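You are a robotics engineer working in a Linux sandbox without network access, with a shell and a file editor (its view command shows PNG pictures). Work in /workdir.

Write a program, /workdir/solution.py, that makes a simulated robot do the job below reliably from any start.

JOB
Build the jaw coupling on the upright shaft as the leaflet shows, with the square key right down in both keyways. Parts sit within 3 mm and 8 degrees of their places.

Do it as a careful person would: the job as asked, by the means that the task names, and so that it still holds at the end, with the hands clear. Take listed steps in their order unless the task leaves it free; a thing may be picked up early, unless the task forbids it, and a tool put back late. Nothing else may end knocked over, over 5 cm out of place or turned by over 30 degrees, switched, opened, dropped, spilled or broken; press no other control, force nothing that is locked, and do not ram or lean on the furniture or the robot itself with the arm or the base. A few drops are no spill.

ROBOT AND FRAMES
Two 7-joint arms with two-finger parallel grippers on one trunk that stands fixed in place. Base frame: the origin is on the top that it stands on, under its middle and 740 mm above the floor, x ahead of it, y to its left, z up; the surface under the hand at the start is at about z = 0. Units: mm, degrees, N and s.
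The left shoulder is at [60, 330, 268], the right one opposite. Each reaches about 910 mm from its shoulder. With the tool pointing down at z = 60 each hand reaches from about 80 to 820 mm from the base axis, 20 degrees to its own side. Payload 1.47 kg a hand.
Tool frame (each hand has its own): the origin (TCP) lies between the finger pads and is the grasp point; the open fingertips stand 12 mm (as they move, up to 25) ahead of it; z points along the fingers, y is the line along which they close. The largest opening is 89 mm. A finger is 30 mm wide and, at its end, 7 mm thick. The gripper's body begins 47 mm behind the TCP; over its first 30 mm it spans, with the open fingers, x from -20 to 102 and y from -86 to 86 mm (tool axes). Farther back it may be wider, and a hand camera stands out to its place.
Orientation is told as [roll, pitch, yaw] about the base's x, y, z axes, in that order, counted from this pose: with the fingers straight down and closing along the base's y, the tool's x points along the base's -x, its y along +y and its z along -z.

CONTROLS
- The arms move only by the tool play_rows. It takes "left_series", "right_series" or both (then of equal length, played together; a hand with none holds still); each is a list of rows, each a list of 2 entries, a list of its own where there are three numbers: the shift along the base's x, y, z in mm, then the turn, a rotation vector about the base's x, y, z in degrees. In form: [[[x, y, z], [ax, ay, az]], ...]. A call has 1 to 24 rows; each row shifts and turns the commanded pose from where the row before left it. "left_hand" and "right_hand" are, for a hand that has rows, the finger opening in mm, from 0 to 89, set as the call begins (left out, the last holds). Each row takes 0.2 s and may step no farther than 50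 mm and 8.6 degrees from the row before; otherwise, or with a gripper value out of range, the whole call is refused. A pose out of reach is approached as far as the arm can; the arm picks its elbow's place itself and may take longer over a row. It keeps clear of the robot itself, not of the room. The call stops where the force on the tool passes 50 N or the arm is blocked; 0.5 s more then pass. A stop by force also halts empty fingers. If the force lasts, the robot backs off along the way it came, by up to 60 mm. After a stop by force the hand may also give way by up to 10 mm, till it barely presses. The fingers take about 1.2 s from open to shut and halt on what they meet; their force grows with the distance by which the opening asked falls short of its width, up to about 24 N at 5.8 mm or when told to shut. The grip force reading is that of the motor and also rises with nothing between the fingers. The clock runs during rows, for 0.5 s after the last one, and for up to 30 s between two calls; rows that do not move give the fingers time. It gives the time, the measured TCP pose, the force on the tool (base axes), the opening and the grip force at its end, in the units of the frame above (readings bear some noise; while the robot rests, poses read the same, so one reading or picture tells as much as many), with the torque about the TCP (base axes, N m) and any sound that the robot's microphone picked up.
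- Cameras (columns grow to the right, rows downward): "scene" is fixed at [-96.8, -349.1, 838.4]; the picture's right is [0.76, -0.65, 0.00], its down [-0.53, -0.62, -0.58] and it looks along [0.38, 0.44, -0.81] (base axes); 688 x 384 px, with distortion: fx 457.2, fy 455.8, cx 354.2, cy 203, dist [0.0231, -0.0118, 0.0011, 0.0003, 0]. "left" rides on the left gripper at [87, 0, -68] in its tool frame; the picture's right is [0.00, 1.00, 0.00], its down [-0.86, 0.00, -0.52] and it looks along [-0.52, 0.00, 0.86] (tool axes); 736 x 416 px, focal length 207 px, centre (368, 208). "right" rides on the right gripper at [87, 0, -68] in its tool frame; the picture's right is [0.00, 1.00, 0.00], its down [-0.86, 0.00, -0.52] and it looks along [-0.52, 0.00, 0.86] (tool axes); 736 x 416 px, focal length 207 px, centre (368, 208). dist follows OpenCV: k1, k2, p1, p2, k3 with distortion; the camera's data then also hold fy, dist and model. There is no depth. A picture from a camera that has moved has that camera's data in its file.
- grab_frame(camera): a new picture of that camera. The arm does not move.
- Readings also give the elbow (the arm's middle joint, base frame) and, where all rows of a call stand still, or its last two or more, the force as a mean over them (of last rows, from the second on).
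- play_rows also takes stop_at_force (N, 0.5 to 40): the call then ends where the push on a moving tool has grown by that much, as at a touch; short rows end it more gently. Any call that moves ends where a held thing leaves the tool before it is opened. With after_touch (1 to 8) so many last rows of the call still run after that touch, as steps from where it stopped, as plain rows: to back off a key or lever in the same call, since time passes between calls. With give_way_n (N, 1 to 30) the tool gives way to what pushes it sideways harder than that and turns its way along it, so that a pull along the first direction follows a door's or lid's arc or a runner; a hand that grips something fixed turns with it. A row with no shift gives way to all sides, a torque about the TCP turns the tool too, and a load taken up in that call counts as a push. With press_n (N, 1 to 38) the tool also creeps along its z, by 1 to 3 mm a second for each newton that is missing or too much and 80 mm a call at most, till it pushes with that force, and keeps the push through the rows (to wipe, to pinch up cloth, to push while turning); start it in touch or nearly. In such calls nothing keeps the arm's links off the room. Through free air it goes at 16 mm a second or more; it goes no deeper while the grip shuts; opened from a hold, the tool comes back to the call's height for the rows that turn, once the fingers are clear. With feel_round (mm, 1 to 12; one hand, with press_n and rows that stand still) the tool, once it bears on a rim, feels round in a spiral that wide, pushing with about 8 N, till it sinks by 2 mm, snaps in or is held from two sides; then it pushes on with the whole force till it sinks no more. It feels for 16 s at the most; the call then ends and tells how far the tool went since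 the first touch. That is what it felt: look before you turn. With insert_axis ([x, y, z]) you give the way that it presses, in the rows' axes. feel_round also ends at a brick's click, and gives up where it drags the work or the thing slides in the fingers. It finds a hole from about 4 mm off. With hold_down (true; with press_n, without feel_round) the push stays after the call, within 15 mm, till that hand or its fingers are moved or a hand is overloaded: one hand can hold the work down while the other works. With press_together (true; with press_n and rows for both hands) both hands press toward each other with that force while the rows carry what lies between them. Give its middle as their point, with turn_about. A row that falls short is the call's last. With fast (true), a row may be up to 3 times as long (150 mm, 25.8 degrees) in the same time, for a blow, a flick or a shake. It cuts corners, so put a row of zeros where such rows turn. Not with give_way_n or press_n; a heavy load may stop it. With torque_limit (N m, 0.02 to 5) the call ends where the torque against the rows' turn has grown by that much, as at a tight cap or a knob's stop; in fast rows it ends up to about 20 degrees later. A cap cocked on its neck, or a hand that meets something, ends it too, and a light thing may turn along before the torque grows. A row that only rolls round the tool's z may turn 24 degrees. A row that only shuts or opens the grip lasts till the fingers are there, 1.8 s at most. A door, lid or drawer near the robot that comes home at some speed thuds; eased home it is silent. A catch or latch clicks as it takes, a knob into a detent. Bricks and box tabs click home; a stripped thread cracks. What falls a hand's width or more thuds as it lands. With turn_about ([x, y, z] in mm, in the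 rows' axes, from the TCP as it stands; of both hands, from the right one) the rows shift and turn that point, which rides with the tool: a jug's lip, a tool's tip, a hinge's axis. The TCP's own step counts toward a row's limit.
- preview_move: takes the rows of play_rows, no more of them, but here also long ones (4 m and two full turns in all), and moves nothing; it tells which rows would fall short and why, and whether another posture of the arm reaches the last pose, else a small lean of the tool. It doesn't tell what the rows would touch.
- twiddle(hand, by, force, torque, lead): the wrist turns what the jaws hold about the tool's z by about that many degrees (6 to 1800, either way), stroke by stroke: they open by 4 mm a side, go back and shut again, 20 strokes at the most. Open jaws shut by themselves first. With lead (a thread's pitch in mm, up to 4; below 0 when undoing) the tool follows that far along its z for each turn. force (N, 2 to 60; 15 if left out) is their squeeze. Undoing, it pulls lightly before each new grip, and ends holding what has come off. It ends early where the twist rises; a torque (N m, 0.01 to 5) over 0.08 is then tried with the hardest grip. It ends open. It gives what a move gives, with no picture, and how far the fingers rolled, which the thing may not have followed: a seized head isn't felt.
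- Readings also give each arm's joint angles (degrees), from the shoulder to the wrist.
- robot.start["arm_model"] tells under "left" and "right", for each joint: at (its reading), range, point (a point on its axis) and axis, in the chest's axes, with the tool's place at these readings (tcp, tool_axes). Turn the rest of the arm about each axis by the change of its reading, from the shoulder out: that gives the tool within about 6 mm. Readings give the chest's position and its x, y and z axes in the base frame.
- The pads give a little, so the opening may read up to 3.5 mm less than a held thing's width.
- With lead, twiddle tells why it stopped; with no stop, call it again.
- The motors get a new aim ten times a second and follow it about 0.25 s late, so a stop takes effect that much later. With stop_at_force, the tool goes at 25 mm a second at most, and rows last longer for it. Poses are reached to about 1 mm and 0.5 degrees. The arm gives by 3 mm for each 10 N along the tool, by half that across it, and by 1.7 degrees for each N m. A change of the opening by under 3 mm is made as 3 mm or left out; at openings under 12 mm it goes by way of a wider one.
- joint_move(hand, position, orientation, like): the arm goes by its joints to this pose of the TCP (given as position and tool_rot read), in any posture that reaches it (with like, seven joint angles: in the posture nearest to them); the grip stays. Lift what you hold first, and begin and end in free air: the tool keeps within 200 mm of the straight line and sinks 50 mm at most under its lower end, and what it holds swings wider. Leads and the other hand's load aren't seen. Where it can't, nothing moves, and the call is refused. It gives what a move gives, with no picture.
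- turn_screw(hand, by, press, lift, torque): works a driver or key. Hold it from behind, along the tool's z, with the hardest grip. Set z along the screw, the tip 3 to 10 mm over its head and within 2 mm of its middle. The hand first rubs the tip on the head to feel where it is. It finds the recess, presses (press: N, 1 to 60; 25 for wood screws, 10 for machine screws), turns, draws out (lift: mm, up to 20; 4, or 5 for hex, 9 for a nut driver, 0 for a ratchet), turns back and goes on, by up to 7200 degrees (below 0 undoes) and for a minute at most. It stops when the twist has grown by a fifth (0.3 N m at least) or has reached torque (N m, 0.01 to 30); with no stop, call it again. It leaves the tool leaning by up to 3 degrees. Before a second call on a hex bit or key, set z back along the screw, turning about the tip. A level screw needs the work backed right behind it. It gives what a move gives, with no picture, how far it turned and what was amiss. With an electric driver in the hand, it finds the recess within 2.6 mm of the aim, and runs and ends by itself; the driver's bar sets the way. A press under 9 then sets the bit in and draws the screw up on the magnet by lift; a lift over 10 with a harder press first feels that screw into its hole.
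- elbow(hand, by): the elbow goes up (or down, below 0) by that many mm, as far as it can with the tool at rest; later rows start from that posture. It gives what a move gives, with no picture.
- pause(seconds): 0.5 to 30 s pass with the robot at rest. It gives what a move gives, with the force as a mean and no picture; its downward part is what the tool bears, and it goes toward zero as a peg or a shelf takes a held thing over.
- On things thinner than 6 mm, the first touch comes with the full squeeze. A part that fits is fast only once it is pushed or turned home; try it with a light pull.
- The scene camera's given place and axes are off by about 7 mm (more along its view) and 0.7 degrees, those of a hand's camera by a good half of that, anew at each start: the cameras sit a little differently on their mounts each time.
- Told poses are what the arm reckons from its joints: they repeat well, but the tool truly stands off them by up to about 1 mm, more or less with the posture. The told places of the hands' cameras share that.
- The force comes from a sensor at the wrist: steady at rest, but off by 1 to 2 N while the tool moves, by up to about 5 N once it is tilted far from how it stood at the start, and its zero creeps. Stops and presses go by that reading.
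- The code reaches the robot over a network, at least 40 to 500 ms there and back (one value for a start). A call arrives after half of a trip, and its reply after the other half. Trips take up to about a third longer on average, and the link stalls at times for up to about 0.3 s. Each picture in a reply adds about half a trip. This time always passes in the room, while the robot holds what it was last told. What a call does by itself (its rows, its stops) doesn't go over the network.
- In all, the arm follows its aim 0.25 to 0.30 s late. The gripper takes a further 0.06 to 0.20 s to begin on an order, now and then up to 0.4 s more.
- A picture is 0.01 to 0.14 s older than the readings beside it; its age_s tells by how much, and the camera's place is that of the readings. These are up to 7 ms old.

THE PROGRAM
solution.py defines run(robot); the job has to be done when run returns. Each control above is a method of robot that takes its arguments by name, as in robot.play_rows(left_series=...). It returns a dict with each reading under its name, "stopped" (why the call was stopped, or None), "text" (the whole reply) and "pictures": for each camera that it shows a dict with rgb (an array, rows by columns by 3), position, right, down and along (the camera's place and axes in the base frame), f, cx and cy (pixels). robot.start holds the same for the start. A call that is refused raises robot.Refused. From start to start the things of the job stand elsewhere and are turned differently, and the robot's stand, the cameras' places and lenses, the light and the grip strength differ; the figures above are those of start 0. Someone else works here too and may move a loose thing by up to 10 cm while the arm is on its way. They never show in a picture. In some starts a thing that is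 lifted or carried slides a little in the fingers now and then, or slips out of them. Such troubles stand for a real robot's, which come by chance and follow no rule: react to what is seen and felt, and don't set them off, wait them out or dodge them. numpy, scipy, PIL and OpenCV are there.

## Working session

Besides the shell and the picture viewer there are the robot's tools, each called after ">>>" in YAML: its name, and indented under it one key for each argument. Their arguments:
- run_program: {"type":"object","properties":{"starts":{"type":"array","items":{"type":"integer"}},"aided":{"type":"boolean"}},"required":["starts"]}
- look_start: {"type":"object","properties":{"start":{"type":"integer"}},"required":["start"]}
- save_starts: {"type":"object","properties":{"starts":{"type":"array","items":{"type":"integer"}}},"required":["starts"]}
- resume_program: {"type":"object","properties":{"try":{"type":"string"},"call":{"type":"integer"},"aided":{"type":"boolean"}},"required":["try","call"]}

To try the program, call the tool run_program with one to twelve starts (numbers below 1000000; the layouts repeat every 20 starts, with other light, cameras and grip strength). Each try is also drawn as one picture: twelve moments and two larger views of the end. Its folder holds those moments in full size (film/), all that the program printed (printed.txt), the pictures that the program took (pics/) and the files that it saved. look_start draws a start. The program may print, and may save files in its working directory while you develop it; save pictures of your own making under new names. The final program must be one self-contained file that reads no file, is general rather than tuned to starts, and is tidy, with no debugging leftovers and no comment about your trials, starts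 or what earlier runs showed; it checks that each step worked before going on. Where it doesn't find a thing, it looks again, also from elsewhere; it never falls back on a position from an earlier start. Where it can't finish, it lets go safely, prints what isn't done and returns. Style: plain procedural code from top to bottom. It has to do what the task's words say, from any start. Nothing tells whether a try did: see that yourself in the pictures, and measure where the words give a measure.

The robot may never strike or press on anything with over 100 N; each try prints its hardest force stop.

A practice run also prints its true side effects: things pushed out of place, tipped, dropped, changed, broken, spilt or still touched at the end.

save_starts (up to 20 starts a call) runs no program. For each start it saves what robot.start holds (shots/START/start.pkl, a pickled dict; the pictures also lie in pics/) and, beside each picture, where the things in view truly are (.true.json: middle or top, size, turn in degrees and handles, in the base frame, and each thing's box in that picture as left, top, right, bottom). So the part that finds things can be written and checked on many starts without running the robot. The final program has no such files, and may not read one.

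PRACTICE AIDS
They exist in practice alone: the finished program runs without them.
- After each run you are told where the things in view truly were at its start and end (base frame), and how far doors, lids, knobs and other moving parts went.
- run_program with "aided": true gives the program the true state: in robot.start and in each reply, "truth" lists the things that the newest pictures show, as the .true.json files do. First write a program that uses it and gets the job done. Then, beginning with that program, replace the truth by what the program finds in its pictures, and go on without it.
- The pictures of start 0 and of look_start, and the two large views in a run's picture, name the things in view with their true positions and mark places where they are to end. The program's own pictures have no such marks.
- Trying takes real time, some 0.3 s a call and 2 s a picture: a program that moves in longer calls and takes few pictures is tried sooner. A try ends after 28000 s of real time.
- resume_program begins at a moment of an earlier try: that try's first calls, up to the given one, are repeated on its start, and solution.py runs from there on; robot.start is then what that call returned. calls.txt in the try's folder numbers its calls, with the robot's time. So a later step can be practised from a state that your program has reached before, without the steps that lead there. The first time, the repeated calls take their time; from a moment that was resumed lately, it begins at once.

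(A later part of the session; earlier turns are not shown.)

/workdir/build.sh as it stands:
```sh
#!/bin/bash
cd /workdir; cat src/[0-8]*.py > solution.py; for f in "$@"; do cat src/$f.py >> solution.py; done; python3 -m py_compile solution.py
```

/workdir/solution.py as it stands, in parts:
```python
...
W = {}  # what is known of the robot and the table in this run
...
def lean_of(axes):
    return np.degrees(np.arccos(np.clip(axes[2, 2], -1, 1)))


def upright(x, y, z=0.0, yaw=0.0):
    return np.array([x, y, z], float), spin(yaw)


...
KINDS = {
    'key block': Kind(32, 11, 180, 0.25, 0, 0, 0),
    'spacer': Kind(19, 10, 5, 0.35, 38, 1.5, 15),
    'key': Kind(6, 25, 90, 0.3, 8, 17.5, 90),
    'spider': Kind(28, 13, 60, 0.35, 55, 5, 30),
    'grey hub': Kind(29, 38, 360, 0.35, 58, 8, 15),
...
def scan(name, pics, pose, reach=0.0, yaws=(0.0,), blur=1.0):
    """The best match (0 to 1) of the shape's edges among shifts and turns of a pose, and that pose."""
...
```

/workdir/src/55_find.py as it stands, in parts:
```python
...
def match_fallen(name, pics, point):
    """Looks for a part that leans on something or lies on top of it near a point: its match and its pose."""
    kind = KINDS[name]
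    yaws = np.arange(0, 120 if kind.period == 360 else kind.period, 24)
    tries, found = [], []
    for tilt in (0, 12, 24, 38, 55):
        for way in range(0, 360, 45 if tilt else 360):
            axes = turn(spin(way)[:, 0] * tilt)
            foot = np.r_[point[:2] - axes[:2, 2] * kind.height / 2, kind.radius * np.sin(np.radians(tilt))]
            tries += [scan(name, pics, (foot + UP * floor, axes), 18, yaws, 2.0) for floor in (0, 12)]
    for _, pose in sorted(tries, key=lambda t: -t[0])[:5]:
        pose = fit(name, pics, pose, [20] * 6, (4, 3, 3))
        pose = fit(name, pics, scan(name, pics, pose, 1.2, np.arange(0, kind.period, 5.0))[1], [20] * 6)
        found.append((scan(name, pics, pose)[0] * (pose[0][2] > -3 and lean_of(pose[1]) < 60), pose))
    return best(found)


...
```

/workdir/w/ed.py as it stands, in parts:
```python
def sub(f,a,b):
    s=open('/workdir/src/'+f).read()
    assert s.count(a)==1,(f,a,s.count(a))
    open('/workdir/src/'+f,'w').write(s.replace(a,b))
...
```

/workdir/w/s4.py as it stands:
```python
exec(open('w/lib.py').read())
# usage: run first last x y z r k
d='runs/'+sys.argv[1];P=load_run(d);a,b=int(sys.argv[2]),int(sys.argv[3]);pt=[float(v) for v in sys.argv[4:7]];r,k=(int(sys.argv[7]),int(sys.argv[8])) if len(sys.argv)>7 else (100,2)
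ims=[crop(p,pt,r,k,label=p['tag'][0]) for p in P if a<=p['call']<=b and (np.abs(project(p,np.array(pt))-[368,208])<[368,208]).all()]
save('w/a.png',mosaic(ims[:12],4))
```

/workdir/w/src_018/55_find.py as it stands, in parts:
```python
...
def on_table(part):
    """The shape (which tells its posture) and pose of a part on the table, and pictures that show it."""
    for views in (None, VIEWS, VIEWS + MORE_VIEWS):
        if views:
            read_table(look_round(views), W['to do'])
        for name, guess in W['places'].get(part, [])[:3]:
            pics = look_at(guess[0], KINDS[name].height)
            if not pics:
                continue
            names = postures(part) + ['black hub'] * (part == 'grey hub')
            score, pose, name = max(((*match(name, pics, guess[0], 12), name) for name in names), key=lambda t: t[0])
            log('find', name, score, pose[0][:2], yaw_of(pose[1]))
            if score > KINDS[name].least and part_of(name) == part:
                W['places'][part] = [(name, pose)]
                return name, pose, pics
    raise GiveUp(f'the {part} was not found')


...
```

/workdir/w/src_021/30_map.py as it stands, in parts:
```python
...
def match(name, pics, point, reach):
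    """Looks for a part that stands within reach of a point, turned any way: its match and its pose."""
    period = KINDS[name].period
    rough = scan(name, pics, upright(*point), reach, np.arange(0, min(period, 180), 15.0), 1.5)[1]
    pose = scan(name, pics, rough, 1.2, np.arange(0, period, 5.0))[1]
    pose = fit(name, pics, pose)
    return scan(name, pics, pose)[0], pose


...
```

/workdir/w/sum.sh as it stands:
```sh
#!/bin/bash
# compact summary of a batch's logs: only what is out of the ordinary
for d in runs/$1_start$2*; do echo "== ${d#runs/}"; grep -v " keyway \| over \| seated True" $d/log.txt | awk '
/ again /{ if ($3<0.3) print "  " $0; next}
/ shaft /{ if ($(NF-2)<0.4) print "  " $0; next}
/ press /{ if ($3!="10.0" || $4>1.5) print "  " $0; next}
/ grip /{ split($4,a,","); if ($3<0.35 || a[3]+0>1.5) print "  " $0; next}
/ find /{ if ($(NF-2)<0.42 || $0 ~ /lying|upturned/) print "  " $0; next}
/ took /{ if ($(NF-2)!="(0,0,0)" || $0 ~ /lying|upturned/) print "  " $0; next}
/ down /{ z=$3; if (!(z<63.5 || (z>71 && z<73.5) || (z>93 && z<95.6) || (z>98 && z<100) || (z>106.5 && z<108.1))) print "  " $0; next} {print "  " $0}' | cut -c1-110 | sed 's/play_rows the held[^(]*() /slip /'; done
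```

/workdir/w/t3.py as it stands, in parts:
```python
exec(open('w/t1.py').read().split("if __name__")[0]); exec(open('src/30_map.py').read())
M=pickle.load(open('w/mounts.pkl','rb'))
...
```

>>> run_program:
  starts: [145,150,151,152,153,154,155,156,157,158,159]

```text
start 145: the program ran to its end; ended at 485 s after 279 calls; force stops 0; side effects: none; picture: runs/026_start145/film.png
truly, at the start (base frame, mm): brass spacer middle [247.0, 16.0, 5.0], turned 4.0 degrees; grey jaw hub middle [434.0, -205.0, 19.0], turned 46.0 degrees; square key middle [476.0, -46.0, 13.0], turned 33.0 degrees; red spider middle [266.0, -403.0, 7.0], turned 171.0 degrees; black jaw hub middle [409.0, -474.0, 19.0], turned -55.0 degrees; leaflet middle [635.0, -190.0, 133.0], turned -83.0 degrees; key block middle [355.0, -100.0, 6.0], turned -90.0 degrees
truly, at the end (base frame, mm): brass spacer middle [285.0, -250.0, 67.0], turned -32.0 degrees; grey jaw hub middle [285.0, -250.0, 91.0], turned -90.0 degrees; red spider middle [285.0, -250.0, 105.0], turned -150.0 degrees; black jaw hub middle [286.0, -249.0, 118.0], turned -90.0 degrees
66 !! play_rows the held thing left the tool; the commanded p () (248,17,38) -> (247,16,71)
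The coupling is built.

start 150: the program ran to its end; ended at 390 s after 250 calls; force stops 0; side effects: none; picture: runs/026_start150/film.png
truly, at the start (base frame, mm): brass spacer middle [143.0, 56.0, 5.0], turned -152.0 degrees; grey jaw hub middle [416.0, -2.0, 19.0], turned -150.0 degrees; square key middle [408.0, 265.0, 13.0], turned -96.0 degrees; red spider middle [440.0, -254.0, 7.0], turned 71.0 degrees; black jaw hub middle [355.0, -121.0, 19.0], turned -180.0 degrees; key block middle [355.0, 200.0, 6.0], turned -90.0 degrees; leaflet middle [643.0, 137.0, 133.0], turned -95.0 degrees
truly, at the end (base frame, mm): brass spacer middle [285.0, 50.0, 67.0], turned -124.0 degrees; grey jaw hub middle [285.0, 50.0, 91.0], turned -91.0 degrees; red spider middle [286.0, 50.0, 105.0], turned 89.0 degrees; black jaw hub middle [287.0, 50.0, 118.0], turned -90.0 degrees; key block middle [355.0, 200.0, 6.0], turned -90.0 degrees
The coupling is built.

start 151: the program ran to its end; ended at 653 s after 350 calls; force stops 0; side effects: none; picture: runs/026_start151/film.png
truly, at the start (base frame, mm): brass spacer middle [227.0, 5.0, 5.0], turned 34.0 degrees; grey jaw hub middle [228.0, 248.0, 19.0], turned 2.0 degrees; square key middle [435.0, 130.0, 13.0], turned 152.0 degrees; red spider middle [303.0, -224.0, 7.0], turned 122.0 degrees; black jaw hub middle [449.0, 12.0, 19.0], turned 53.0 degrees; key block middle [405.0, 250.0, 6.0], turned -90.0 degrees; leaflet middle [707.0, 87.0, 133.0], turned -87.0 degrees
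truly, at the end (base frame, mm): grey jaw hub middle [335.0, 100.0, 91.0], turned -92.0 degrees; red spider middle [334.0, 99.0, 105.0], turned 147.0 degrees; black jaw hub middle [334.0, 99.0, 118.0], turned -93.0 degrees; key block middle [405.0, 250.0, 6.0], turned -90.0 degrees
The coupling is built.

start 152: the program ran to its end; ended at 384 s after 255 calls; force stops 0; side effects: none; picture: runs/026_start152/film.png
truly, at the start (base frame, mm): brass spacer middle [473.0, -138.0, 5.0], turned -86.0 degrees; grey jaw hub middle [371.0, 181.0, 19.0], turned -49.0 degrees; square key middle [257.0, 51.0, 13.0], turned 149.0 degrees; red spider middle [407.0, -261.0, 7.0], turned -134.0 degrees; black jaw hub middle [210.0, -116.0, 19.0], turned 22.0 degrees; key block middle [405.0, 50.0, 6.0], turned -90.0 degrees; leaflet middle [651.0, -201.0, 133.0], turned -103.0 degrees
truly, at the end (base frame, mm): brass spacer middle [335.0, -100.0, 67.0], turned -61.0 degrees; grey jaw hub middle [335.0, -100.0, 91.0], turned -90.0 degrees; square key middle [323.0, -100.0, 85.0], turned 90.0 degrees; red spider middle [335.0, -100.0, 105.0], turned -149.0 degrees; black jaw hub middle [335.0, -100.0, 118.0], turned -89.0 degrees
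The coupling is built.

start 153: the program ran to its end; ended at 397 s after 248 calls; force stops 0; side effects: none; picture: runs/026_start153/film.png
truly, at the start (base frame, mm): brass spacer middle [472.0, -58.0, 5.0], turned -57.0 degrees; grey jaw hub middle [346.0, 226.0, 19.0], turned -103.0 degrees; square key middle [351.0, 162.0, 13.0], turned 98.0 degrees; red spider middle [364.0, -274.0, 7.0], turned -71.0 degrees; black jaw hub middle [420.0, -172.0, 19.0], turned 57.0 degrees; key block middle [405.0, 150.0, 6.0], turned -90.0 degrees; leaflet middle [680.0, -78.0, 133.0], turned -97.0 degrees
truly, at the end (base frame, mm): brass spacer middle [335.0, 0.0, 67.0], turned -56.0 degrees; grey jaw hub middle [335.0, 0.0, 91.0], turned -90.0 degrees; square key middle [323.0, 0.0, 85.0], turned 87.0 degrees; red spider middle [336.0, 0.0, 105.0], turned -30.0 degrees; black jaw hub middle [336.0, 0.0, 118.0], turned -90.0 degrees; key block middle [405.0, 150.0, 6.0], turned -90.0 degrees
The coupling is built.

start 154: the program ran to its end; ended at 392 s after 249 calls; force stops 0; side effects: none; picture: runs/026_start154/film.png
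truly, at the start (base frame, mm): brass spacer middle [478.0, -67.0, 5.0], turned 4.0 degrees; grey jaw hub middle [410.0, 170.0, 19.0], turned -22.0 degrees; square key middle [441.0, -4.0, 13.0], turned 115.0 degrees; red spider middle [208.0, -147.0, 7.0], turned 83.0 degrees; black jaw hub middle [281.0, -243.0, 19.0], turned 1.0 degrees; key block middle [405.0, 50.0, 6.0], turned -90.0 degrees; leaflet middle [693.0, -198.0, 133.0], turned -84.0 degrees
truly, at the end (base frame, mm): grey jaw hub middle [335.0, -100.0, 91.0], turned -89.0 degrees; red spider middle [335.0, -100.0, 105.0], turned 91.0 degrees; black jaw hub middle [335.0, -101.0, 118.0], turned -89.0 degrees
The coupling is built.

start 155: the program ran to its end; ended at 436 s after 306 calls; force stops 0; side effects: none; picture: runs/026_start155/film.png
truly, at the start (base frame, mm): brass spacer middle [214.0, -291.0, 5.0], turned -115.0 degrees; grey jaw hub middle [237.0, -140.0, 19.0], turned 2.0 degrees; square key middle [450.0, -141.0, 13.0], turned -164.0 degrees; red spider middle [493.0, -475.0, 7.0], turned 8.0 degrees; black jaw hub middle [475.0, -215.0, 19.0], turned -155.0 degrees; key block middle [405.0, -100.0, 6.0], turned -90.0 degrees; leaflet middle [685.0, -310.0, 133.0], turned -82.0 degrees
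truly, at the end (base frame, mm): brass spacer middle [335.0, -250.0, 67.0], turned -151.0 degrees; grey jaw hub middle [335.0, -250.0, 91.0], turned -90.0 degrees; red spider middle [335.0, -250.0, 105.0], turned 30.0 degrees; black jaw hub middle [336.0, -250.0, 118.0], turned -90.0 degrees
101 !! play_rows the held thing left the tool; the commanded p () (344,-5.3,71) -> (344,-5.8,72)
The coupling is built.

start 156: the program ran to its end; ended at 501 s after 307 calls; force stops 0; side effects: none; picture: runs/026_start156/film.png
truly, at the start (base frame, mm): brass spacer middle [307.0, -162.0, 5.0], turned -118.0 degrees; grey jaw hub middle [493.0, 238.0, 19.0], turned -21.0 degrees; square key middle [306.0, 176.0, 13.0], turned -54.0 degrees; red spider middle [176.0, 15.0, 7.0], turned -10.0 degrees; black jaw hub middle [216.0, -286.0, 19.0], turned 49.0 degrees; key block middle [289.0, 145.0, 6.0], turned -69.0 degrees; leaflet middle [629.0, -36.0, 133.0], turned -83.0 degrees
truly, at the end (base frame, mm): brass spacer middle [335.0, 0.0, 67.0], turned -100.0 degrees; grey jaw hub middle [335.0, 0.0, 91.0], turned -90.0 degrees; red spider middle [335.0, -1.0, 105.0], turned 29.0 degrees; black jaw hub middle [335.0, -1.0, 118.0], turned -90.0 degrees; key block middle [289.0, 145.0, 6.0], turned -69.0 degrees
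232 !! play_rows the held thing left the tool; the commanded p () (216,-286,49) -> (216,-288,85)
The coupling is built.

start 157: the program ran to its end; ended at 511 s after 328 calls; force stops 0; side effects: none; picture: runs/026_start157/film.png
truly, at the start (base frame, mm): brass spacer middle [265.0, 153.0, 5.0], turned 8.0 degrees; grey jaw hub middle [145.0, 88.0, 19.0], turned 56.0 degrees; square key middle [254.0, 12.0, 4.0], turned 102.0 degrees; red spider middle [449.0, -180.0, 7.0], turned -80.0 degrees; black jaw hub middle [321.0, -134.0, 19.0], turned -35.0 degrees; key block middle [405.0, 150.0, 6.0], turned -90.0 degrees
truly, at the end (base frame, mm): brass spacer middle [335.0, 0.0, 67.0], turned -18.0 degrees; grey jaw hub middle [335.0, 0.0, 91.0], turned -90.0 degrees; square key middle [323.0, 0.0, 85.0], turned 0.0 degrees; red spider middle [335.0, 0.0, 105.0], turned -30.0 degrees; black jaw hub middle [335.0, 1.0, 118.0], turned -90.0 degrees; key block middle [405.0, 150.0, 6.0], turned -90.0 degrees
The coupling is built.

start 158: the program ran to its end; ended at 377 s after 264 calls; force stops 0; side effects: none; picture: runs/026_start158/film.png
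truly, at the start (base frame, mm): brass spacer middle [294.0, 115.0, 5.0], turned -147.0 degrees; grey jaw hub middle [110.0, -4.0, 19.0], turned 76.0 degrees; square key middle [414.0, 149.0, 13.0], turned 107.0 degrees; red spider middle [218.0, -192.0, 7.0], turned -132.0 degrees; black jaw hub middle [473.0, -151.0, 19.0], turned 22.0 degrees; key block middle [355.0, 100.0, 6.0], turned -90.0 degrees; leaflet middle [656.0, -68.0, 133.0], turned -84.0 degrees
truly, at the end (base frame, mm): brass spacer middle [285.0, -50.0, 67.0], turned -133.0 degrees; grey jaw hub middle [285.0, -50.0, 91.0], turned -90.0 degrees; red spider middle [285.0, -50.0, 105.0], turned -150.0 degrees; black jaw hub middle [285.0, -49.0, 118.0], turned -90.0 degrees
The coupling is built.

start 159: the program ran to its end; ended at 392 s after 254 calls; force stops 0; side effects: none; picture: runs/026_start159/film.png
truly, at the start (base frame, mm): brass spacer middle [354.0, -122.0, 5.0], turned -17.0 degrees; grey jaw hub middle [322.0, 201.0, 19.0], turned -64.0 degrees; square key middle [470.0, 205.0, 13.0], turned 133.0 degrees; red spider middle [283.0, -162.0, 7.0], turned -76.0 degrees; black jaw hub middle [179.0, -59.0, 19.0], turned -36.0 degrees; leaflet middle [614.0, -93.0, 133.0], turned -87.0 degrees; key block middle [405.0, 150.0, 6.0], turned -90.0 degrees
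truly, at the end (base frame, mm): brass spacer middle [335.0, 0.0, 67.0], turned -1.0 degrees; grey jaw hub middle [335.0, 0.0, 91.0], turned -90.0 degrees; red spider middle [335.0, 0.0, 105.0], turned -89.0 degrees; black jaw hub middle [336.0, 0.0, 118.0], turned -89.0 degrees; key block middle [405.0, 150.0, 6.0], turned -90.0 degrees
The coupling is built.
```

```bash
cd /workdir && w/sum.sh 026; w/sum.sh 022 14[0-24689]; w/sum.sh 022 147
```

```text
== 026_start145
  66 !! slip (248,17,38) -> (247,16,71)
  131 grip 0.49 (0,-0.1,3.4) (0,0,3.6)
  163 again 0.26 (0,-1.2,0)
  173 down 95.7 (1.3,-0.6,1.9) (0.2,-0.1)
  174 rub 0.60 86.7 (2.7,-4.2,1.3) None
  175 down 91.7 (3.6,-2.8,-2.2)
== 026_start150
  136 again 0.29 (0,0,0)
  150 down 97.0 (0,-2.0,3.9) (1.2,-1.0)
  151 rub 0.60 93.1 (0.4,-3.1,1.9) None
  238 rub 0.60 98.1 (-2.8,1.5,4.6) None
== 026_start151
  94 find grey hub 0.32 (228,247) -88.9
  94 fallen grey hub 0.32 (228,247,0) 0.00
  94 glimpse grey hub 0.18 (228,248,0)
  148 took l grey hub (-10,0,0) 58.0 (1.1,0.4,32)
  154 set grey hub (0,-0.2,0)
  196 seated False (0.1,-0.3) 1.9
== 026_start152
  169 find spider 0.07 (408,-276) 13.5
  169 glimpse spider 0.26 (408,-321,0)
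== 026_start153
  137 again 0.28 (0,0,0)
  147 down 96.7 (-0.6,-1.9,4.1) (0.2,0.7)
  148 rub 0.60 91.0 (-0.2,-3.2,6.2) None
  149 down 91.3 (1.9,-0.6,0.7)
== 026_start154
  134 again 0.22 (1.2,0,0)
  147 down 95.6 (-0.9,-1.1,3.0) (0,-0.4)
  148 rub 0.60 95.3 (-0.5,-3.0,6.8) None
  149 down 90.8 (0.3,-0.2,0.2)
== 026_start155
  75 set spacer (0.1,-0.2,4.9)
  101 !! slip (344,-5.3,71) -> (344,-5.8,72)
  108 find spacer 0.01 (333,-15) 0.18
  108 glimpse spacer 0.30 (336,56,0)
  191 find key 0.37 (450,-141) 15.4
  252 down 106.3 (0.2,-0.3,0) (0.6,0.1)
  290 grip 0.48 (0,0.4,1.9) (0,0,2.7)
  294 down 100.1 (-3.3,-1.3,6.8) (0.9,0.8)
== 026_start156
  68 grip 0.58 (0,-0.1,3.9) (0,0,0)
  133 again 0.22 (0,0,0)
  188 down 106.3 (0.2,-0.2,-0.4) (0.4,0.6)
  232 !! slip (216,-286,49) -> (216,-288,85)
  249 find lying black hub 0.26 (222,-292) 100.1
  249 fallen black hub 0.26 (189,-293,-1.1) 29.8
  249 glimpse black hub 0.28 (221,-250,0)
  291 grip 0.55 (0,-0.9,4.6) (0,0,0.1)
== 026_start157
  120 seated False (-0.5,-0.2) -1.6
  158 find lying key 0.61 (254,13) 12.4
  158 fallen lying key 0.61 (254,13,0) 0.00
  170 took r lying key (-10,-8.0,0) 8.0 (-6.1,-0.1,29)
  176 set lying key (-0.2,0.5,0.2)
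  187 find lying key 0.64 (288,154) 60.5
  187 fallen lying key 0.64 (288,154,0) 0.00
  197 took r lying key (60,-15,0) 8.0 (-14,-0.1,29)
  202 set lying key (-0.1,0.4,0.1)
== 026_start158
  96 again 0.11 (0,0,0)
== 026_start159
  143 down 95.8 (-1.7,-0.8,3.0) (0.8,0.3)
  144 rub 0.60 95.6 (-0.8,-2.0,5.9) None
  145 rub 0.60 91.4 (-4.7,-3.0,9.1) None
  146 down 91.5 (-0.4,0.2,0.6)
  171 find spider 0.01 (271,-159) 34.7
  171 glimpse spider 0.11 (213,-154,12)
== 022_start140
  131 find key 0.40 (456,162) 145.1
== 022_start141
  77 took r spacer (-18,0,0) 38.1 (1.7,-0.3,30)
  82 set spacer (-0.1,0.1,-0.1)
  125 shaft spacer 0.39 (0.4,0.2,0.1) 1.0
  158 took r grey hub (-10,0,0) 57.9 (2.0,0.3,32)
  164 set grey hub (-0.4,-0.8,0.1)
== 022_start142
  135 again 0.06 (0,0,0)
== 022_start144
  85 shaft spacer 0.38 (-0.2,0.2,1.0) 2.8
  124 seated False (-0.8,0.7) 2.1
== 022_start146
  134 again 0.15 (0,0,0)
== 022_start148
  138 again 0.26 (0,0,0)
  148 down 96.2 (-0.8,-1.5,4.6) (-0.1,0.5)
  149 rub 0.60 90.9 (0.9,-2.0,5.5) None
  150 down 91.8 (2.6,0.3,0.1)
== 022_start149
== 022_start147
  218 find lying black hub 0.16 (85,-188) -0.21
  218 fallen upturned black hub 0.21 (82,-201,14) 26.2
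  218 glimpse black hub 0.20 (127,-166,0)
  247 took r black hub (-10,0,0) 58.0 (3.0,0,39)
  252 set black hub (-0.1,-0.2,0.1)
```

```bash
cd /workdir && sed -n '/^9[0-9] /,/^16[0-9] /p' runs/026_start151/log.txt; python3 w/s4.py 026_start151 88 140 228 247 19 70 3; cat runs/01[5-9]*/log.txt runs/02[0-6]*/log.txt | grep " find " | sed 's/^[0-9]* find //; s/ (.*//' | awk '{s=$NF; $NF=""; a[$0]=a[$0]" "s} END{for(k in a) print k":"a[k]}' | while IFS=: read k v; do echo "$k: $(echo $v | tr ' ' '\n' | sort -n | awk '$1>0.15 && $1<0.46' | tr '\n' ' ')"; done
```

```text
94 find grey hub 0.32 (228,247) -88.9
94 fallen grey hub 0.32 (228,247,0) 0.00
94 glimpse grey hub 0.18 (228,248,0)
122 find grey hub 0.51 (180,229) -87.9
142 again 0.52 (0,0,0)
145 again 0.48 (0,0,0)
148 took l grey hub (-10,0,0) 58.0 (1.1,0.4,32)
154 set grey hub (0,-0.2,0)
164 find grey hub 0.58 (336,-56) -88.9
black hub : 0.18 0.23 0.23 
spacer : 0.20 0.40 0.40 0.42 
grey hub : 0.24 0.32 0.45 
lying grey hub : 0.16 0.19 0.19 0.20 0.20 0.20 0.21 0.21 0.22 0.22 0.24 0.28 0.30 0.36 0.39 0.45 
lying key : 0.21 0.33 
upturned grey hub : 0.25 
upturned black hub : 
spider : 
lying black hub : 0.16 0.18 0.21 0.22 0.26 
key : 0.37 0.40 0.42 0.42 0.43 0.43 0.44 0.44 0.45 0.45 
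```

View /workdir/w/a.png

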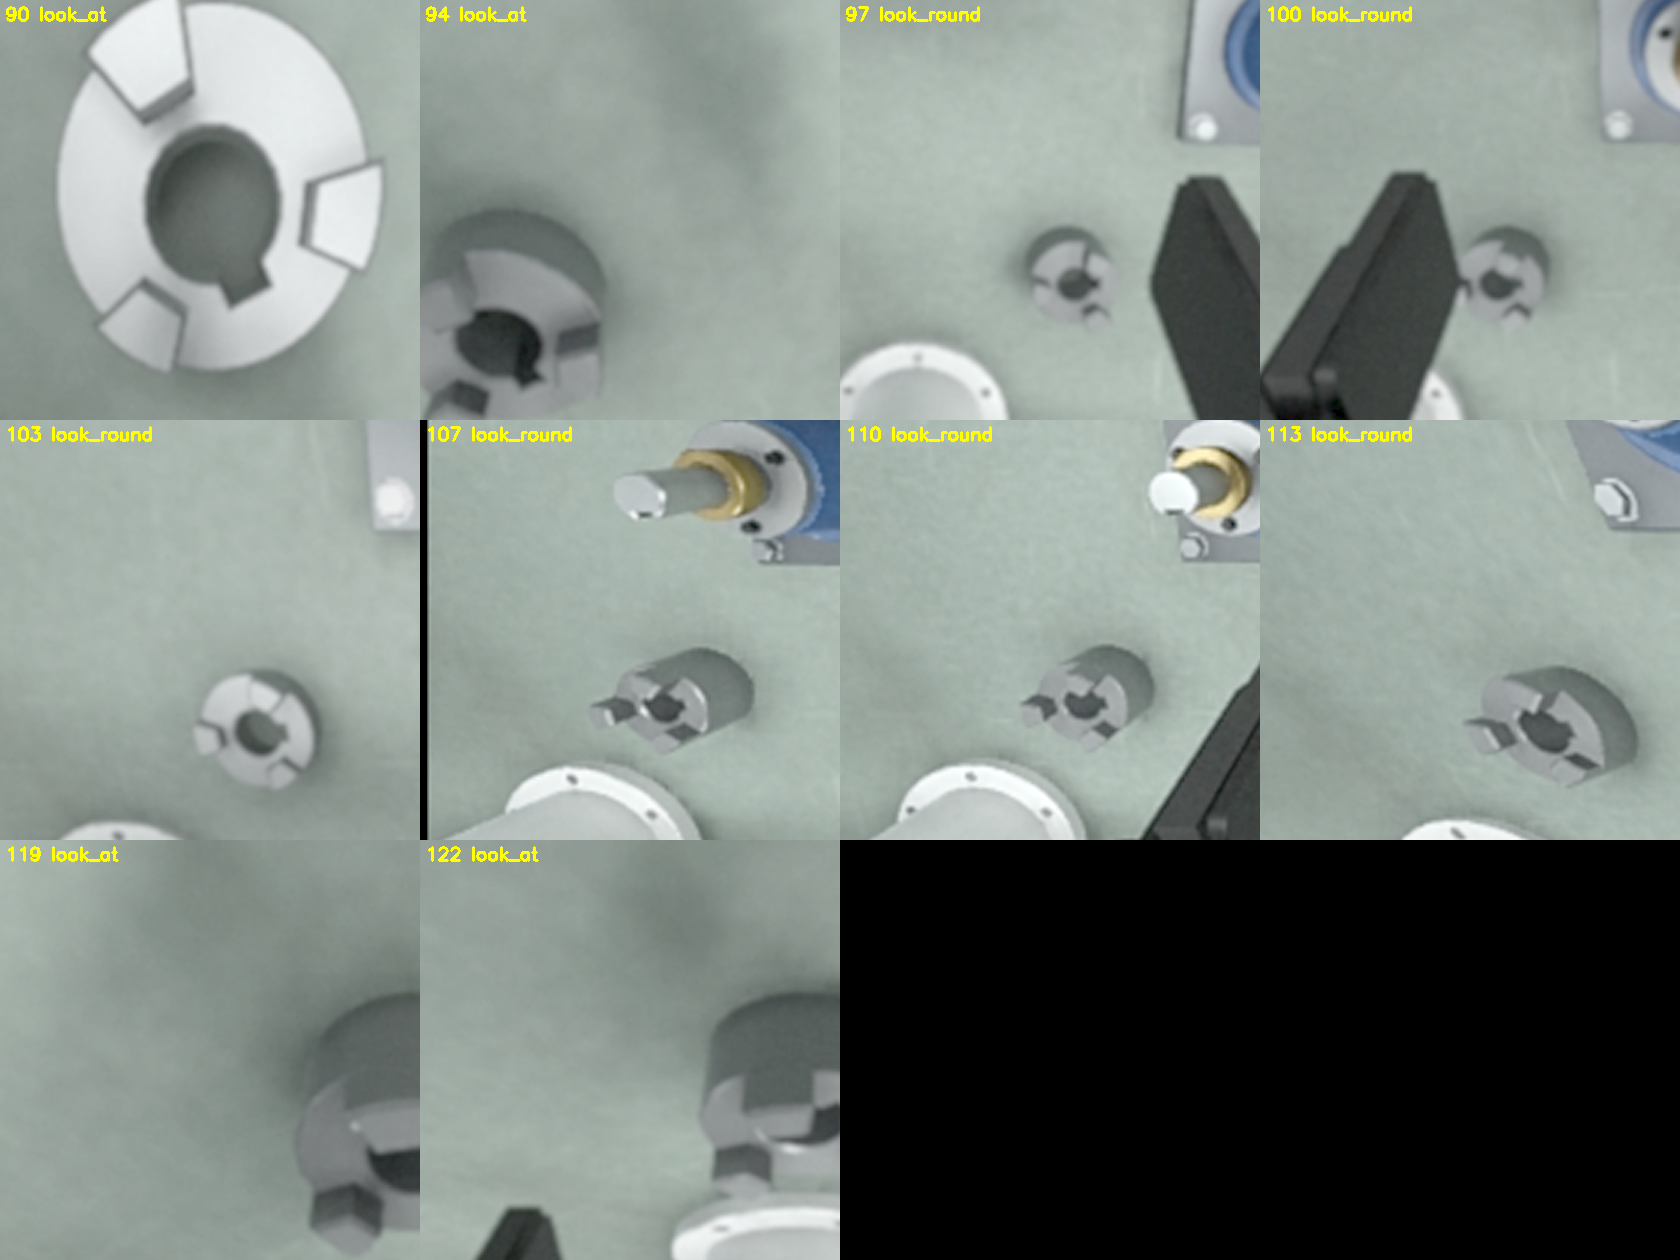

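```bash
cd /workdir && ./build.sh 90_dev x6
```

```text
(no output)
```

>>> run_program:
  starts: [125,129,131,161,165,167,175,163]

```text
start 125: the program ran to its end; ended at 688 s after 444 calls; force stops 0; side effects: none; picture: runs/027_start125/film.png
truly, at the start (base frame, mm): brass spacer middle [247.0, 16.0, 5.0], turned 4.0 degrees; grey jaw hub middle [434.0, -205.0, 19.0], turned 46.0 degrees; square key middle [476.0, -46.0, 13.0], turned 33.0 degrees; red spider middle [266.0, -403.0, 7.0], turned 171.0 degrees; black jaw hub middle [409.0, -474.0, 19.0], turned -55.0 degrees; key block middle [355.0, -100.0, 6.0], turned -90.0 degrees
truly, at the end (base frame, mm): brass spacer middle [285.0, -250.0, 67.0], turned -33.0 degrees; grey jaw hub middle [285.0, -250.0, 91.0], turned -90.0 degrees; red spider middle [286.0, -250.0, 105.0], turned -90.0 degrees; black jaw hub middle [286.0, -250.0, 118.0], turned -90.0 degrees
65 !! play_rows the held thing left the tool; the commanded p () (247,15,71) -> (271,-157,83)
66 !! DROP spacer 95 (-11,79,99)
159 !! play_rows the held thing left the tool; the commanded p () (433,-205,74) -> (334,-235,126)
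303 !! DROP spider 82 (-7.3,-75,141)
328 !! play_rows the held thing left the tool; the commanded p () (279,-336,78) -> (300,-333,84)
400 !! DROP black hub 120 (55,-100,100)
The coupling is built.

start 129: the program ran to its end; ended at 830 s after 455 calls; force stops 0; side effects: none; picture: runs/027_start129/film.png
truly, at the start (base frame, mm): brass spacer middle [466.0, 70.0, 5.0], turned -16.0 degrees; grey jaw hub middle [215.0, 75.0, 19.0], turned -93.0 degrees; square key middle [483.0, 125.0, 13.0], turned 67.0 degrees; red spider middle [465.0, -160.0, 7.0], turned 1.0 degrees; black jaw hub middle [182.0, -175.0, 19.0], turned -160.0 degrees; key block middle [405.0, 150.0, 6.0], turned -90.0 degrees; leaflet middle [687.0, 90.0, 133.0], turned -99.0 degrees
truly, at the end (base frame, mm): brass spacer middle [335.0, 0.0, 67.0], turned -19.0 degrees; grey jaw hub middle [335.0, 0.0, 91.0], turned -90.0 degrees; red spider middle [335.0, 0.0, 105.0], turned 89.0 degrees; black jaw hub middle [335.0, 0.0, 118.0], turned -92.0 degrees; key block middle [405.0, 150.0, 6.0], turned -90.0 degrees
102 !! DROP grey hub 75 (-60,38,116)
368 !! DROP spider 121 (69,-85,107)
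The coupling is built.

start 131: the program ran to its end; ended at 816 s after 519 calls; force stops 0; side effects: none; picture: runs/027_start131/film.png
truly, at the start (base frame, mm): brass spacer middle [227.0, 5.0, 5.0], turned 34.0 degrees; grey jaw hub middle [228.0, 248.0, 19.0], turned 2.0 degrees; square key middle [435.0, 130.0, 13.0], turned 152.0 degrees; red spider middle [303.0, -224.0, 7.0], turned 122.0 degrees; black jaw hub middle [449.0, 12.0, 19.0], turned 53.0 degrees; key block middle [405.0, 250.0, 6.0], turned -90.0 degrees
truly, at the end (base frame, mm): grey jaw hub middle [335.0, 100.0, 91.0], turned -90.0 degrees; red spider middle [335.0, 100.0, 105.0], turned 150.0 degrees; black jaw hub middle [334.0, 99.0, 118.0], turned -89.0 degrees; key block middle [405.0, 250.0, 6.0], turned -90.0 degrees
69 !! play_rows the held thing left the tool; the commanded p () (227,3.8,70) -> (276,47,97)
163 !! play_rows the held thing left the tool; the commanded p () (232,250,41) -> (232,250,74)
188 !! play_rows the held thing left the tool; the commanded p () (230,246,74) -> (263,200,79)
189 !! DROP grey hub 111 (-64,89,79)
253 !! DROP key 69 (59,19,142)
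286 !! no way lying key (383,115,11)
The coupling is built.

start 161: the program ran to its end; ended at 643 s after 520 calls; force stops 0; side effects: none; picture: runs/027_start161/film.png
truly, at the start (base frame, mm): brass spacer middle [180.0, -374.0, 5.0], turned -7.0 degrees; grey jaw hub middle [135.0, -192.0, 19.0], turned -79.0 degrees; square key middle [235.0, -135.0, 13.0], turned 77.0 degrees; red spider middle [301.0, -395.0, 7.0], turned 140.0 degrees; black jaw hub middle [384.0, -581.0, 19.0], turned 82.0 degrees; key block middle [355.0, -100.0, 6.0], turned -90.0 degrees; leaflet middle [624.0, -336.0, 133.0], turned -91.0 degrees
truly, at the end (base frame, mm): grey jaw hub middle [285.0, -250.0, 91.0], turned -89.0 degrees; square key middle [273.0, -250.0, 85.0], turned 0.0 degrees; red spider middle [285.0, -250.0, 105.0], turned 91.0 degrees; black jaw hub middle [284.0, -249.0, 118.0], turned -89.0 degrees; leaflet middle [624.0, -336.0, 133.0], turned -91.0 degrees
112 !! DROP spacer 45 (30,6.8,137)
179 !! play_rows the held thing left the tool; the commanded p () (453,-216,38) -> (453,-216,71)
200 !! play_rows the held thing left the tool; the commanded p () (453,-215,37) -> (453,-215,70)
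242 !! play_rows the held thing left the tool; the commanded p () (458,-215,26) -> (458,-215,37)
319 !! play_rows the held thing left the tool; the commanded p () (136,-189,76) -> (446,-219,65)
426 !! DROP spider 73 (13,-69,147)
The coupling is built.

start 165: the program ran to its end; ended at 815 s after 438 calls; force stops 0; side effects: none; picture: runs/027_start165/film.png
truly, at the start (base frame, mm): brass spacer middle [247.0, 16.0, 5.0], turned 4.0 degrees; grey jaw hub middle [434.0, -205.0, 19.0], turned 46.0 degrees; square key middle [476.0, -46.0, 13.0], turned 33.0 degrees; red spider middle [266.0, -403.0, 7.0], turned 171.0 degrees; black jaw hub middle [409.0, -474.0, 19.0], turned -55.0 degrees; leaflet middle [635.0, -190.0, 133.0], turned -83.0 degrees; key block middle [355.0, -100.0, 6.0], turned -90.0 degrees
truly, at the end (base frame, mm): brass spacer middle [285.0, -250.0, 67.0], turned -35.0 degrees; grey jaw hub middle [285.0, -250.0, 91.0], turned -90.0 degrees; red spider middle [285.0, -250.0, 105.0], turned -150.0 degrees; black jaw hub middle [285.0, -250.0, 118.0], turned -89.0 degrees
68 !! DROP spacer 119 (-17,114,76)
92 !! play_rows the held thing left the tool; the commanded p () (265,-115,71) -> (278,-208,133)
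212 !! DROP key 71 (41,53,133)
386 !! play_rows the held thing left the tool; the commanded p () (408,-474,82) -> (323,-322,141)
387 !! DROP black hub 73 (28,-50,162)
The coupling is built.

start 167: the program ran to its end; ended at 784 s after 485 calls; force stops 0; side effects: none; picture: runs/027_start167/film.png
truly, at the start (base frame, mm): brass spacer middle [127.0, -26.0, 5.0], turned -2.0 degrees; grey jaw hub middle [314.0, 104.0, 19.0], turned -23.0 degrees; square key middle [153.0, -85.0, 13.0], turned 67.0 degrees; red spider middle [256.0, -490.0, 7.0], turned -55.0 degrees; black jaw hub middle [79.0, -201.0, 19.0], turned 136.0 degrees; leaflet middle [489.0, -187.0, 133.0], turned -78.0 degrees; key block middle [305.0, -50.0, 6.0], turned -90.0 degrees
truly, at the end (base frame, mm): brass spacer middle [235.0, -200.0, 67.0], turned 99.0 degrees; grey jaw hub middle [235.0, -200.0, 91.0], turned -89.0 degrees; square key middle [223.0, -200.0, 85.0], turned 0.0 degrees; red spider middle [235.0, -200.0, 105.0], turned 31.0 degrees; black jaw hub middle [235.0, -200.0, 118.0], turned -90.0 degrees; leaflet middle [490.0, -187.0, 133.0], turned -78.0 degrees
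68 !! DROP spacer 77 (-36,56,112)
139 !! DROP grey hub 52 (11,41,142)
303 !! DROP spider 114 (40,-99,105)
The coupling is built.

start 175: the program ran to its end; ended at 974 s after 629 calls; force stops 0; side effects: jc spider on the floor; picture: runs/027_start175/film.png
truly, at the start (base frame, mm): brass spacer middle [214.0, -291.0, 5.0], turned -115.0 degrees; grey jaw hub middle [237.0, -140.0, 19.0], turned 2.0 degrees; square key middle [450.0, -141.0, 13.0], turned -164.0 degrees; red spider middle [493.0, -475.0, 7.0], turned 8.0 degrees; black jaw hub middle [475.0, -215.0, 19.0], turned -155.0 degrees; key block middle [405.0, -100.0, 6.0], turned -90.0 degrees; leaflet middle [685.0, -310.0, 133.0], turned -82.0 degrees
truly, at the end (base frame, mm): grey jaw hub middle [335.0, -250.0, 91.0], turned -91.0 degrees; square key middle [323.0, -250.0, 85.0], turned -180.0 degrees; black jaw hub middle [475.0, -215.0, 19.0], turned -155.0 degrees
75 !! play_rows the held thing left the tool; the commanded p () (257,-23,54) -> (257,-24,42)
103 !! DROP spacer 103 (-33,89,81)
203 !! DROP grey hub 90 (-67,43,99)
220 !! no way lying grey hub (222,-203,0)
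381 !! play_rows the held thing left the tool; the commanded p () (240,52,74) -> (281,-78,79)
486 !! play_rows the held thing left the tool; the commanded p () (492,-475,72) -> (455,-421,77)
514 !! play_rows the held thing left the tool; the commanded p () (478,-455,72) -> (337,-254,154)
Not done, as the spider was not found. Still to be built in: spider, black hub.

start 163: the program ran to its end; ended at 933 s after 693 calls; force stops 0; side effects: none; picture: runs/027_start163/film.png
truly, at the start (base frame, mm): brass spacer middle [98.0, -42.0, 5.0], turned 164.0 degrees; grey jaw hub middle [183.0, 270.0, 19.0], turned 69.0 degrees; square key middle [393.0, 183.0, 13.0], turned -24.0 degrees; red spider middle [397.0, -21.0, 7.0], turned 56.0 degrees; black jaw hub middle [211.0, -257.0, 19.0], turned 105.0 degrees; leaflet middle [581.0, -21.0, 133.0], turned -97.0 degrees; key block middle [355.0, 100.0, 6.0], turned -90.0 degrees
truly, at the end (base frame, mm): brass spacer middle [285.0, -50.0, 67.0], turned 41.0 degrees; grey jaw hub middle [285.0, -50.0, 91.0], turned -90.0 degrees; red spider middle [285.0, -50.0, 105.0], turned 91.0 degrees; black jaw hub middle [285.0, -50.0, 118.0], turned -89.0 degrees
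69 !! DROP spacer 51 (-44,2.1,137)
560 !! DROP black hub 65 (-15,58,163)
The coupling is built.
```

```bash
cd /workdir && w/sum.sh 027 | grep -v "glimpse\| again " | cut -c1-90
```

```text
== 027_start125
  65 !! slip (247,15,71) -> (271,-157,83)
  66 !! DROP spacer 95 (-11,79,99)
  76 find spacer 0.09 (279,-173) 9.4
  76 fallen spacer 0.35 (288,-169,15) 56.2
  98 find spacer 0.06 (294,-164) 4.4
  159 !! slip (433,-205,74) -> (334,-235,126)
  167 find lying grey hub 0.16 (332,-223) 0.03
  167 fallen grey hub 0.22 (333,-253,33) 54.0
  175 find black hub 0.15 (308,-242) -92.5
  175 fallen grey hub 0.20 (329,-249,24) 56.2
  303 !! DROP spider 82 (-7.3,-75,141)
  313 fallen spider 0.68 (280,-334,6.4) 13.0
  328 !! slip (279,-336,78) -> (300,-333,84)
  338 find spider 0.18 (296,-342) 35.3
  338 fallen spider 0.71 (278,-355,0.5) 0.39
  359 down 109.1 (0,0.2,3.7) (0.4,0.3)
  360 rub 0.60 106.2 (0.7,-1.8,6.1) None
  361 down 106.4 (-0.9,0.9,5.1)
  400 !! DROP black hub 120 (55,-100,100)
== 027_start129
  102 !! DROP grey hub 75 (-60,38,116)
  110 find lying grey hub 0.15 (289,32) 138.2
  110 fallen lying grey hub 0.15 (289,32,0) 0.00
  116 find black hub 0.22 (316,17) -103.3
  116 fallen black hub 0.22 (316,17,0) 0.00
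  145 find upturned grey hub 0.51 (178,-23) 52.9
  156 took r upturned grey hub (-28,-8.0,0) 58.1 (-4.4,1.3,39)
  162 set upturned grey hub (-0.8,0,-6.5)
  175 find lying grey hub 0.43 (151,220) 74.6
  196 took l lying grey hub (-18,0,0) 57.8 (2.8,-1.7,37)
  202 set lying grey hub (0,-0.3,0.1)
  216 find lying grey hub 0.44 (184,73) 91.2
  230 took r lying grey hub (0,0,0) 57.8 (-0.5,-0.4,32)
  235 set lying grey hub (-0.2,-0.1,0.1)
  245 find lying grey hub 0.41 (288,154) 61.1
  256 took r lying grey hub (-28,-8.0,0) 57.8 (2.7,1.9,40)
  261 set lying grey hub (-0.1,0.4,2.3)
  368 !! DROP spider 121 (69,-85,107)
== 027_start131
  69 !! slip (227,3.8,70) -> (276,47,97)
  79 find spacer 0.12 (283,50) -3.2
  79 fallen spacer 0.30 (251,25,11) 20.7
  115 shaft spacer 0.36 (-0.3,-0.1,0.7) 3.0
  163 !! slip (232,250,41) -> (232,250,74)
  188 !! slip (230,246,74) -> (263,200,79)
  189 !! DROP grey hub 111 (-64,89,79)
  253 !! DROP key 69 (59,19,142)
  262 find lying key 0.20 (395,110) 90.1
  262 fallen lying key 0.33 (382,118,8.2) 54.0
  270 find lying key 0.23 (375,112) 110.4
  270 fallen lying key 0.41 (390,129,21) 45.8
  286 find lying key 0.31 (377,116) 98.5
  286 fallen lying key 0.59 (383,115,11) 58.7
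  286 !! no way lying key (383,115,11)
  316 find lying key 0.51 (491,151) -141.4
  316 fallen lying key 0.51 (491,151,0) 0.00
  326 took l lying key (0,0,0) 8.1 (0.8,0,25)
  332 set lying key (0.2,-0.2,0.2)
  342 find lying key 0.65 (308,-106) 119.9
  342 fallen lying key 0.65 (308,-106,0) 0.00
  352 took l lying key (60,-15,0) 8.1 (-14,0,29)
  358 set lying key (0.4,-0.1,1.0)
  387 down 96.6 (-0.7,2.3,4.0) (0.8,-0.2)
  388 rub 0.60 91.9 (1.4,2.7,0.1) None
  429 grip 0.14 (0,0.3,-2.8) (0,0,0.3)
  434 set spider (0.3,-0.3,-3.9)
  503 grip 0.65 (0,-1.5,3.0) (0,0,-4.4)
== 027_start161
  80 took r spacer (-18,0,0) 37.4 (1.7,-0.2,30)
  86 set spacer (0.4,0.6,0.1)
  112 !! DROP spacer 45 (30,6.8,137)
  122 shaft spacer 0.17 (2.8,-1.9,-2.4) 2.1
  130 find spacer 0.16 (305,-234) -4.0
  130 fallen spacer 0.25 (312,-250,25) 58.2
  138 find spacer 0.16 (299,-224) 10.3
  138 fallen spacer 0.16 (299,-224,0) 0.00
  179 !! slip (453,-216,38) -> (453,-216,71)
  200 !! slip (453,-215,37) -> (453,-215,70)
  242 !! slip (458,-215,26) -> (458,-215,37)
  283 shaft spacer 0.36 (0,0,0.5) 1.8
  316 took r grey hub (-10,0,0) 58.0 (1.4,-0.5,32)
  319 !! slip (136,-189,76) -> (446,-219,65)
  426 !! DROP spider 73 (13,-69,147)
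  436 find spider 0.07 (308,-307) -1.4
== 027_start163
  69 !! DROP spacer 51 (-44,2.1,137)
  78 shaft spacer 0.22 (0,0.3,19) 1.8
  85 find spacer 0.12 (231,-34) 0.27
  85 fallen spacer 0.19 (243,-35,19) 58.5
  92 find spacer 0.14 (273,-69) 9.1
  92 fallen spacer 0.14 (273,-69,0) 0.00
  359 took r grey hub (-18,0,0) 58.0 (1.2,0.9,34)
  366 set grey hub (-0.1,-0.5,-0.3)
  479 down 106.5 (0.2,-0.2,-0.1) (0.3,-0.8)
  528 took r black hub (-10,0,0) 58.0 (3.4,-0.1,39)
  534 set black hub (0.2,0.3,0)
  560 !! DROP black hub 65 (-15,58,163)
  569 find lying black hub 0.18 (258,0.1) 90.2
  569 fallen lying black hub 0.18 (258,0.1,0) 0.00
  577 find lying black hub 0.22 (269,-21) 4.5
  577 fallen lying black hub 0.22 (269,-21,0) 0.00
  604 find upturned black hub 0.55 (282,220) -135.8
  615 took r upturned black hub (-28,-8.0,0) 58.0 (0.6,-0.2,31)
  620 set upturned black hub (0.1,0.4,-0.2)
  631 find lying black hub 0.55 (195,98) 75.4
  642 took r lying black hub (-28,-8.0,0) 57.7 (5.5,-0.1,38)
  648 set lying black hub (-0.1,-1.2,13)
== 027_start165
  68 !! DROP spacer 119 (-17,114,76)
  78 find spacer 0.30 (265,-121) 6.1
  78 fallen spacer 0.73 (265,-115,0.3) 0.28
  92 !! slip (265,-115,71) -> (278,-208,133)
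  102 shaft spacer 0.17 (-0.5,0.4,17) 3.0
  110 find spacer 0.07 (276,-194) 6.3
  174 grip 0.50 (0,0.6,4.1) (0,0,-3.4)
  212 !! DROP key 71 (41,53,133)
  222 find key 0.20 (336,-199) 46.8
  222 fallen lying key 0.25 (338,-194,6.9) 57.0
  230 find lying key 0.61 (342,-140) 65.8
  230 fallen lying key 0.61 (342,-140,0) 0.00
  240 took r lying key (0,8.0,0) 8.1 (8.0,0,26)
  246 set lying key (-0.1,0.4,-0.3)
  256 find lying key 0.70 (263,41) 60.7
  266 took r lying key (60,-15,0) 8.1 (-13,0,30)
  272 set lying key (-0.1,0.3,0.4)
  386 !! slip (408,-474,82) -> (323,-322,141)
  387 !! DROP black hub 73 (28,-50,162)
  396 find lying black hub 0.20 (307,-286) 164.9
  396 fallen lying black hub 0.20 (307,-286,0) 0.00
== 027_start167
  68 !! DROP spacer 77 (-36,56,112)
  77 find spacer 0.10 (189,-149) -10.6
  77 fallen spacer 0.19 (201,-137,18) 60.0
  139 !! DROP grey hub 52 (11,41,142)
  149 shaft grey hub 0.24 (0.2,-0.1,-2.6) 1.8
  158 find lying grey hub 0.14 (249,-166) 166.8
  158 fallen lying grey hub 0.14 (249,-166,0) 0.00
  168 find lying grey hub 0.20 (228,-186) 171.6
  168 fallen lying grey hub 0.20 (228,-186,0) 0.00
  256 down 96.2 (0.2,1.9,2.9) (0.7,-0.5)
  257 rub 0.60 85.1 (-0.7,0.3,6.7) None
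  258 down 91.0 (-0.1,0.3,-0.2)
  281 find spider 0.01 (261,-487) 43.2
  303 !! DROP spider 114 (40,-99,105)
  432 took r black hub (-18,0,0) 58.0 (4.7,-0.2,41)
  438 set black hub (0.1,-0.4,-0.2)
== 027_start175
  75 !! slip (257,-23,54) -> (257,-24,42)
  75 set spacer (0.1,-0.4,16)
  103 !! DROP spacer 103 (-33,89,81)
  125 took r spacer (-10,-8.0,0) 37.6 (-7.5,0.7,30)
  131 set spacer (-0.1,-0.1,-0.1)
  172 shaft spacer 0.38 (0.8,0.2,1.2) 0.22
  180 find lying grey hub 0.05 (236,-132) 98.9
  203 !! DROP grey hub 90 (-67,43,99)
  212 find lying grey hub 0.13 (277,-215) 163.9
  212 fallen lying grey hub 0.13 (277,-215,0) 0.00
  220 find lying grey hub 0.45 (222,-203) 3.3
  220 !! no way lying grey hub (222,-203,0)
  258 find lying grey hub 0.47 (222,-203) 3.4
  270 took r lying grey hub (0,0,0) 57.2 (-0.6,-0.1,32)
  276 set lying grey hub (0.2,0.2,-0.2)
  286 find lying grey hub 0.49 (288,24) 60.1
  297 took r lying grey hub (-28,-8.0,0) 57.6 (3.9,0.3,40)
  302 set lying grey hub (-0.6,-0.8,9.7)
  313 find upturned grey hub 0.60 (239,51) 20.7
  324 took r upturned grey hub (-28,-8.0,0) 58.0 (0.8,-1.2,37)
  330 set upturned grey hub (-0.2,0.9,-4.1)
  341 find lying grey hub 0.42 (330,-12) 45.2
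  352 took r lying grey hub (-28,-8.0,0) 57.6 (6.0,0.2,39)
  357 set lying grey hub (-0.2,-0.4,1.7)
  381 !! slip (240,52,74) -> (281,-78,79)
  389 find upturned grey hub 0.03 (292,-70) -107.7
  412 grip 0.39 (0,0,5.8) (0,0,3.4)
  432 find key 0.41 (450,-141) 16.4
  486 !! slip (492,-475,72) -> (455,-421,77)
  494 find spider 0.07 (461,-416) 31.7
  514 !! slip (478,-455,72) -> (337,-254,154)
  528 shaft spider 0.23 (0.7,0.5,-2.6) 2.2
  534 find spider 0.07 (339,-263) -1.9
  563 find spider 0.06 (339,-263) 0.84
  627 find spider 0.06 (339,-263) -1.0
```

```bash
cd /workdir && python3 - <<'EOF'
exec(open('/workdir/w/ed.py').read())
sub('55_find.py',"""        found.append((scan(name, pics, pose)[0] * (pose[0][2] > -3 and lean_of(pose[1]) < 60), pose))
""","""        possible = pose[0][2] > -3 and lean_of(pose[1]) < (40 if name == 'lying key' else 60)
        found.append((scan(name, pics, pose)[0] * possible, pose))
""")
sub('30_map.py',"""    period = KINDS[name].period
    rough =""","""    if not pics:
        return 0.0, upright(*point)
    period = KINDS[name].period
    rough =""")
EOF
cat > final.sh <<'EOF'
#!/bin/bash
cd /workdir; cat src/[0-8]*.py | grep -vE "^\s*(log\(|W.setdefault\('log')" > solution.py; python3 -m py_compile solution.py
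EOF
chmod +x final.sh; ./final.sh; wc solution.py; awk 'length>120{print FILENAME":"FNR": "length}' solution.py; python3 -m pyflakes solution.py 2>&1 | head; grep -n "log" solution.py
```

```text
 1377  8180 62234 solution.py
solution.py:111: 122
solution.py:496: 125
solution.py:503: 126
solution.py:580: 121
solution.py:670: 122
solution.py:957: 132
solution.py:1013: 122
solution.py:1224: 124
solution.py:1258: 121
python3.13: No module named pyflakes
348:        log = np.log(cv2.GaussianBlur(pic['rgb'], (0, 0), 0.7) + 5)
349:        look = np.dstack([cv2.GaussianBlur(log[..., [0, 2]] - log[..., [1]], (0, 0), 0.8), log.mean(2)])
```

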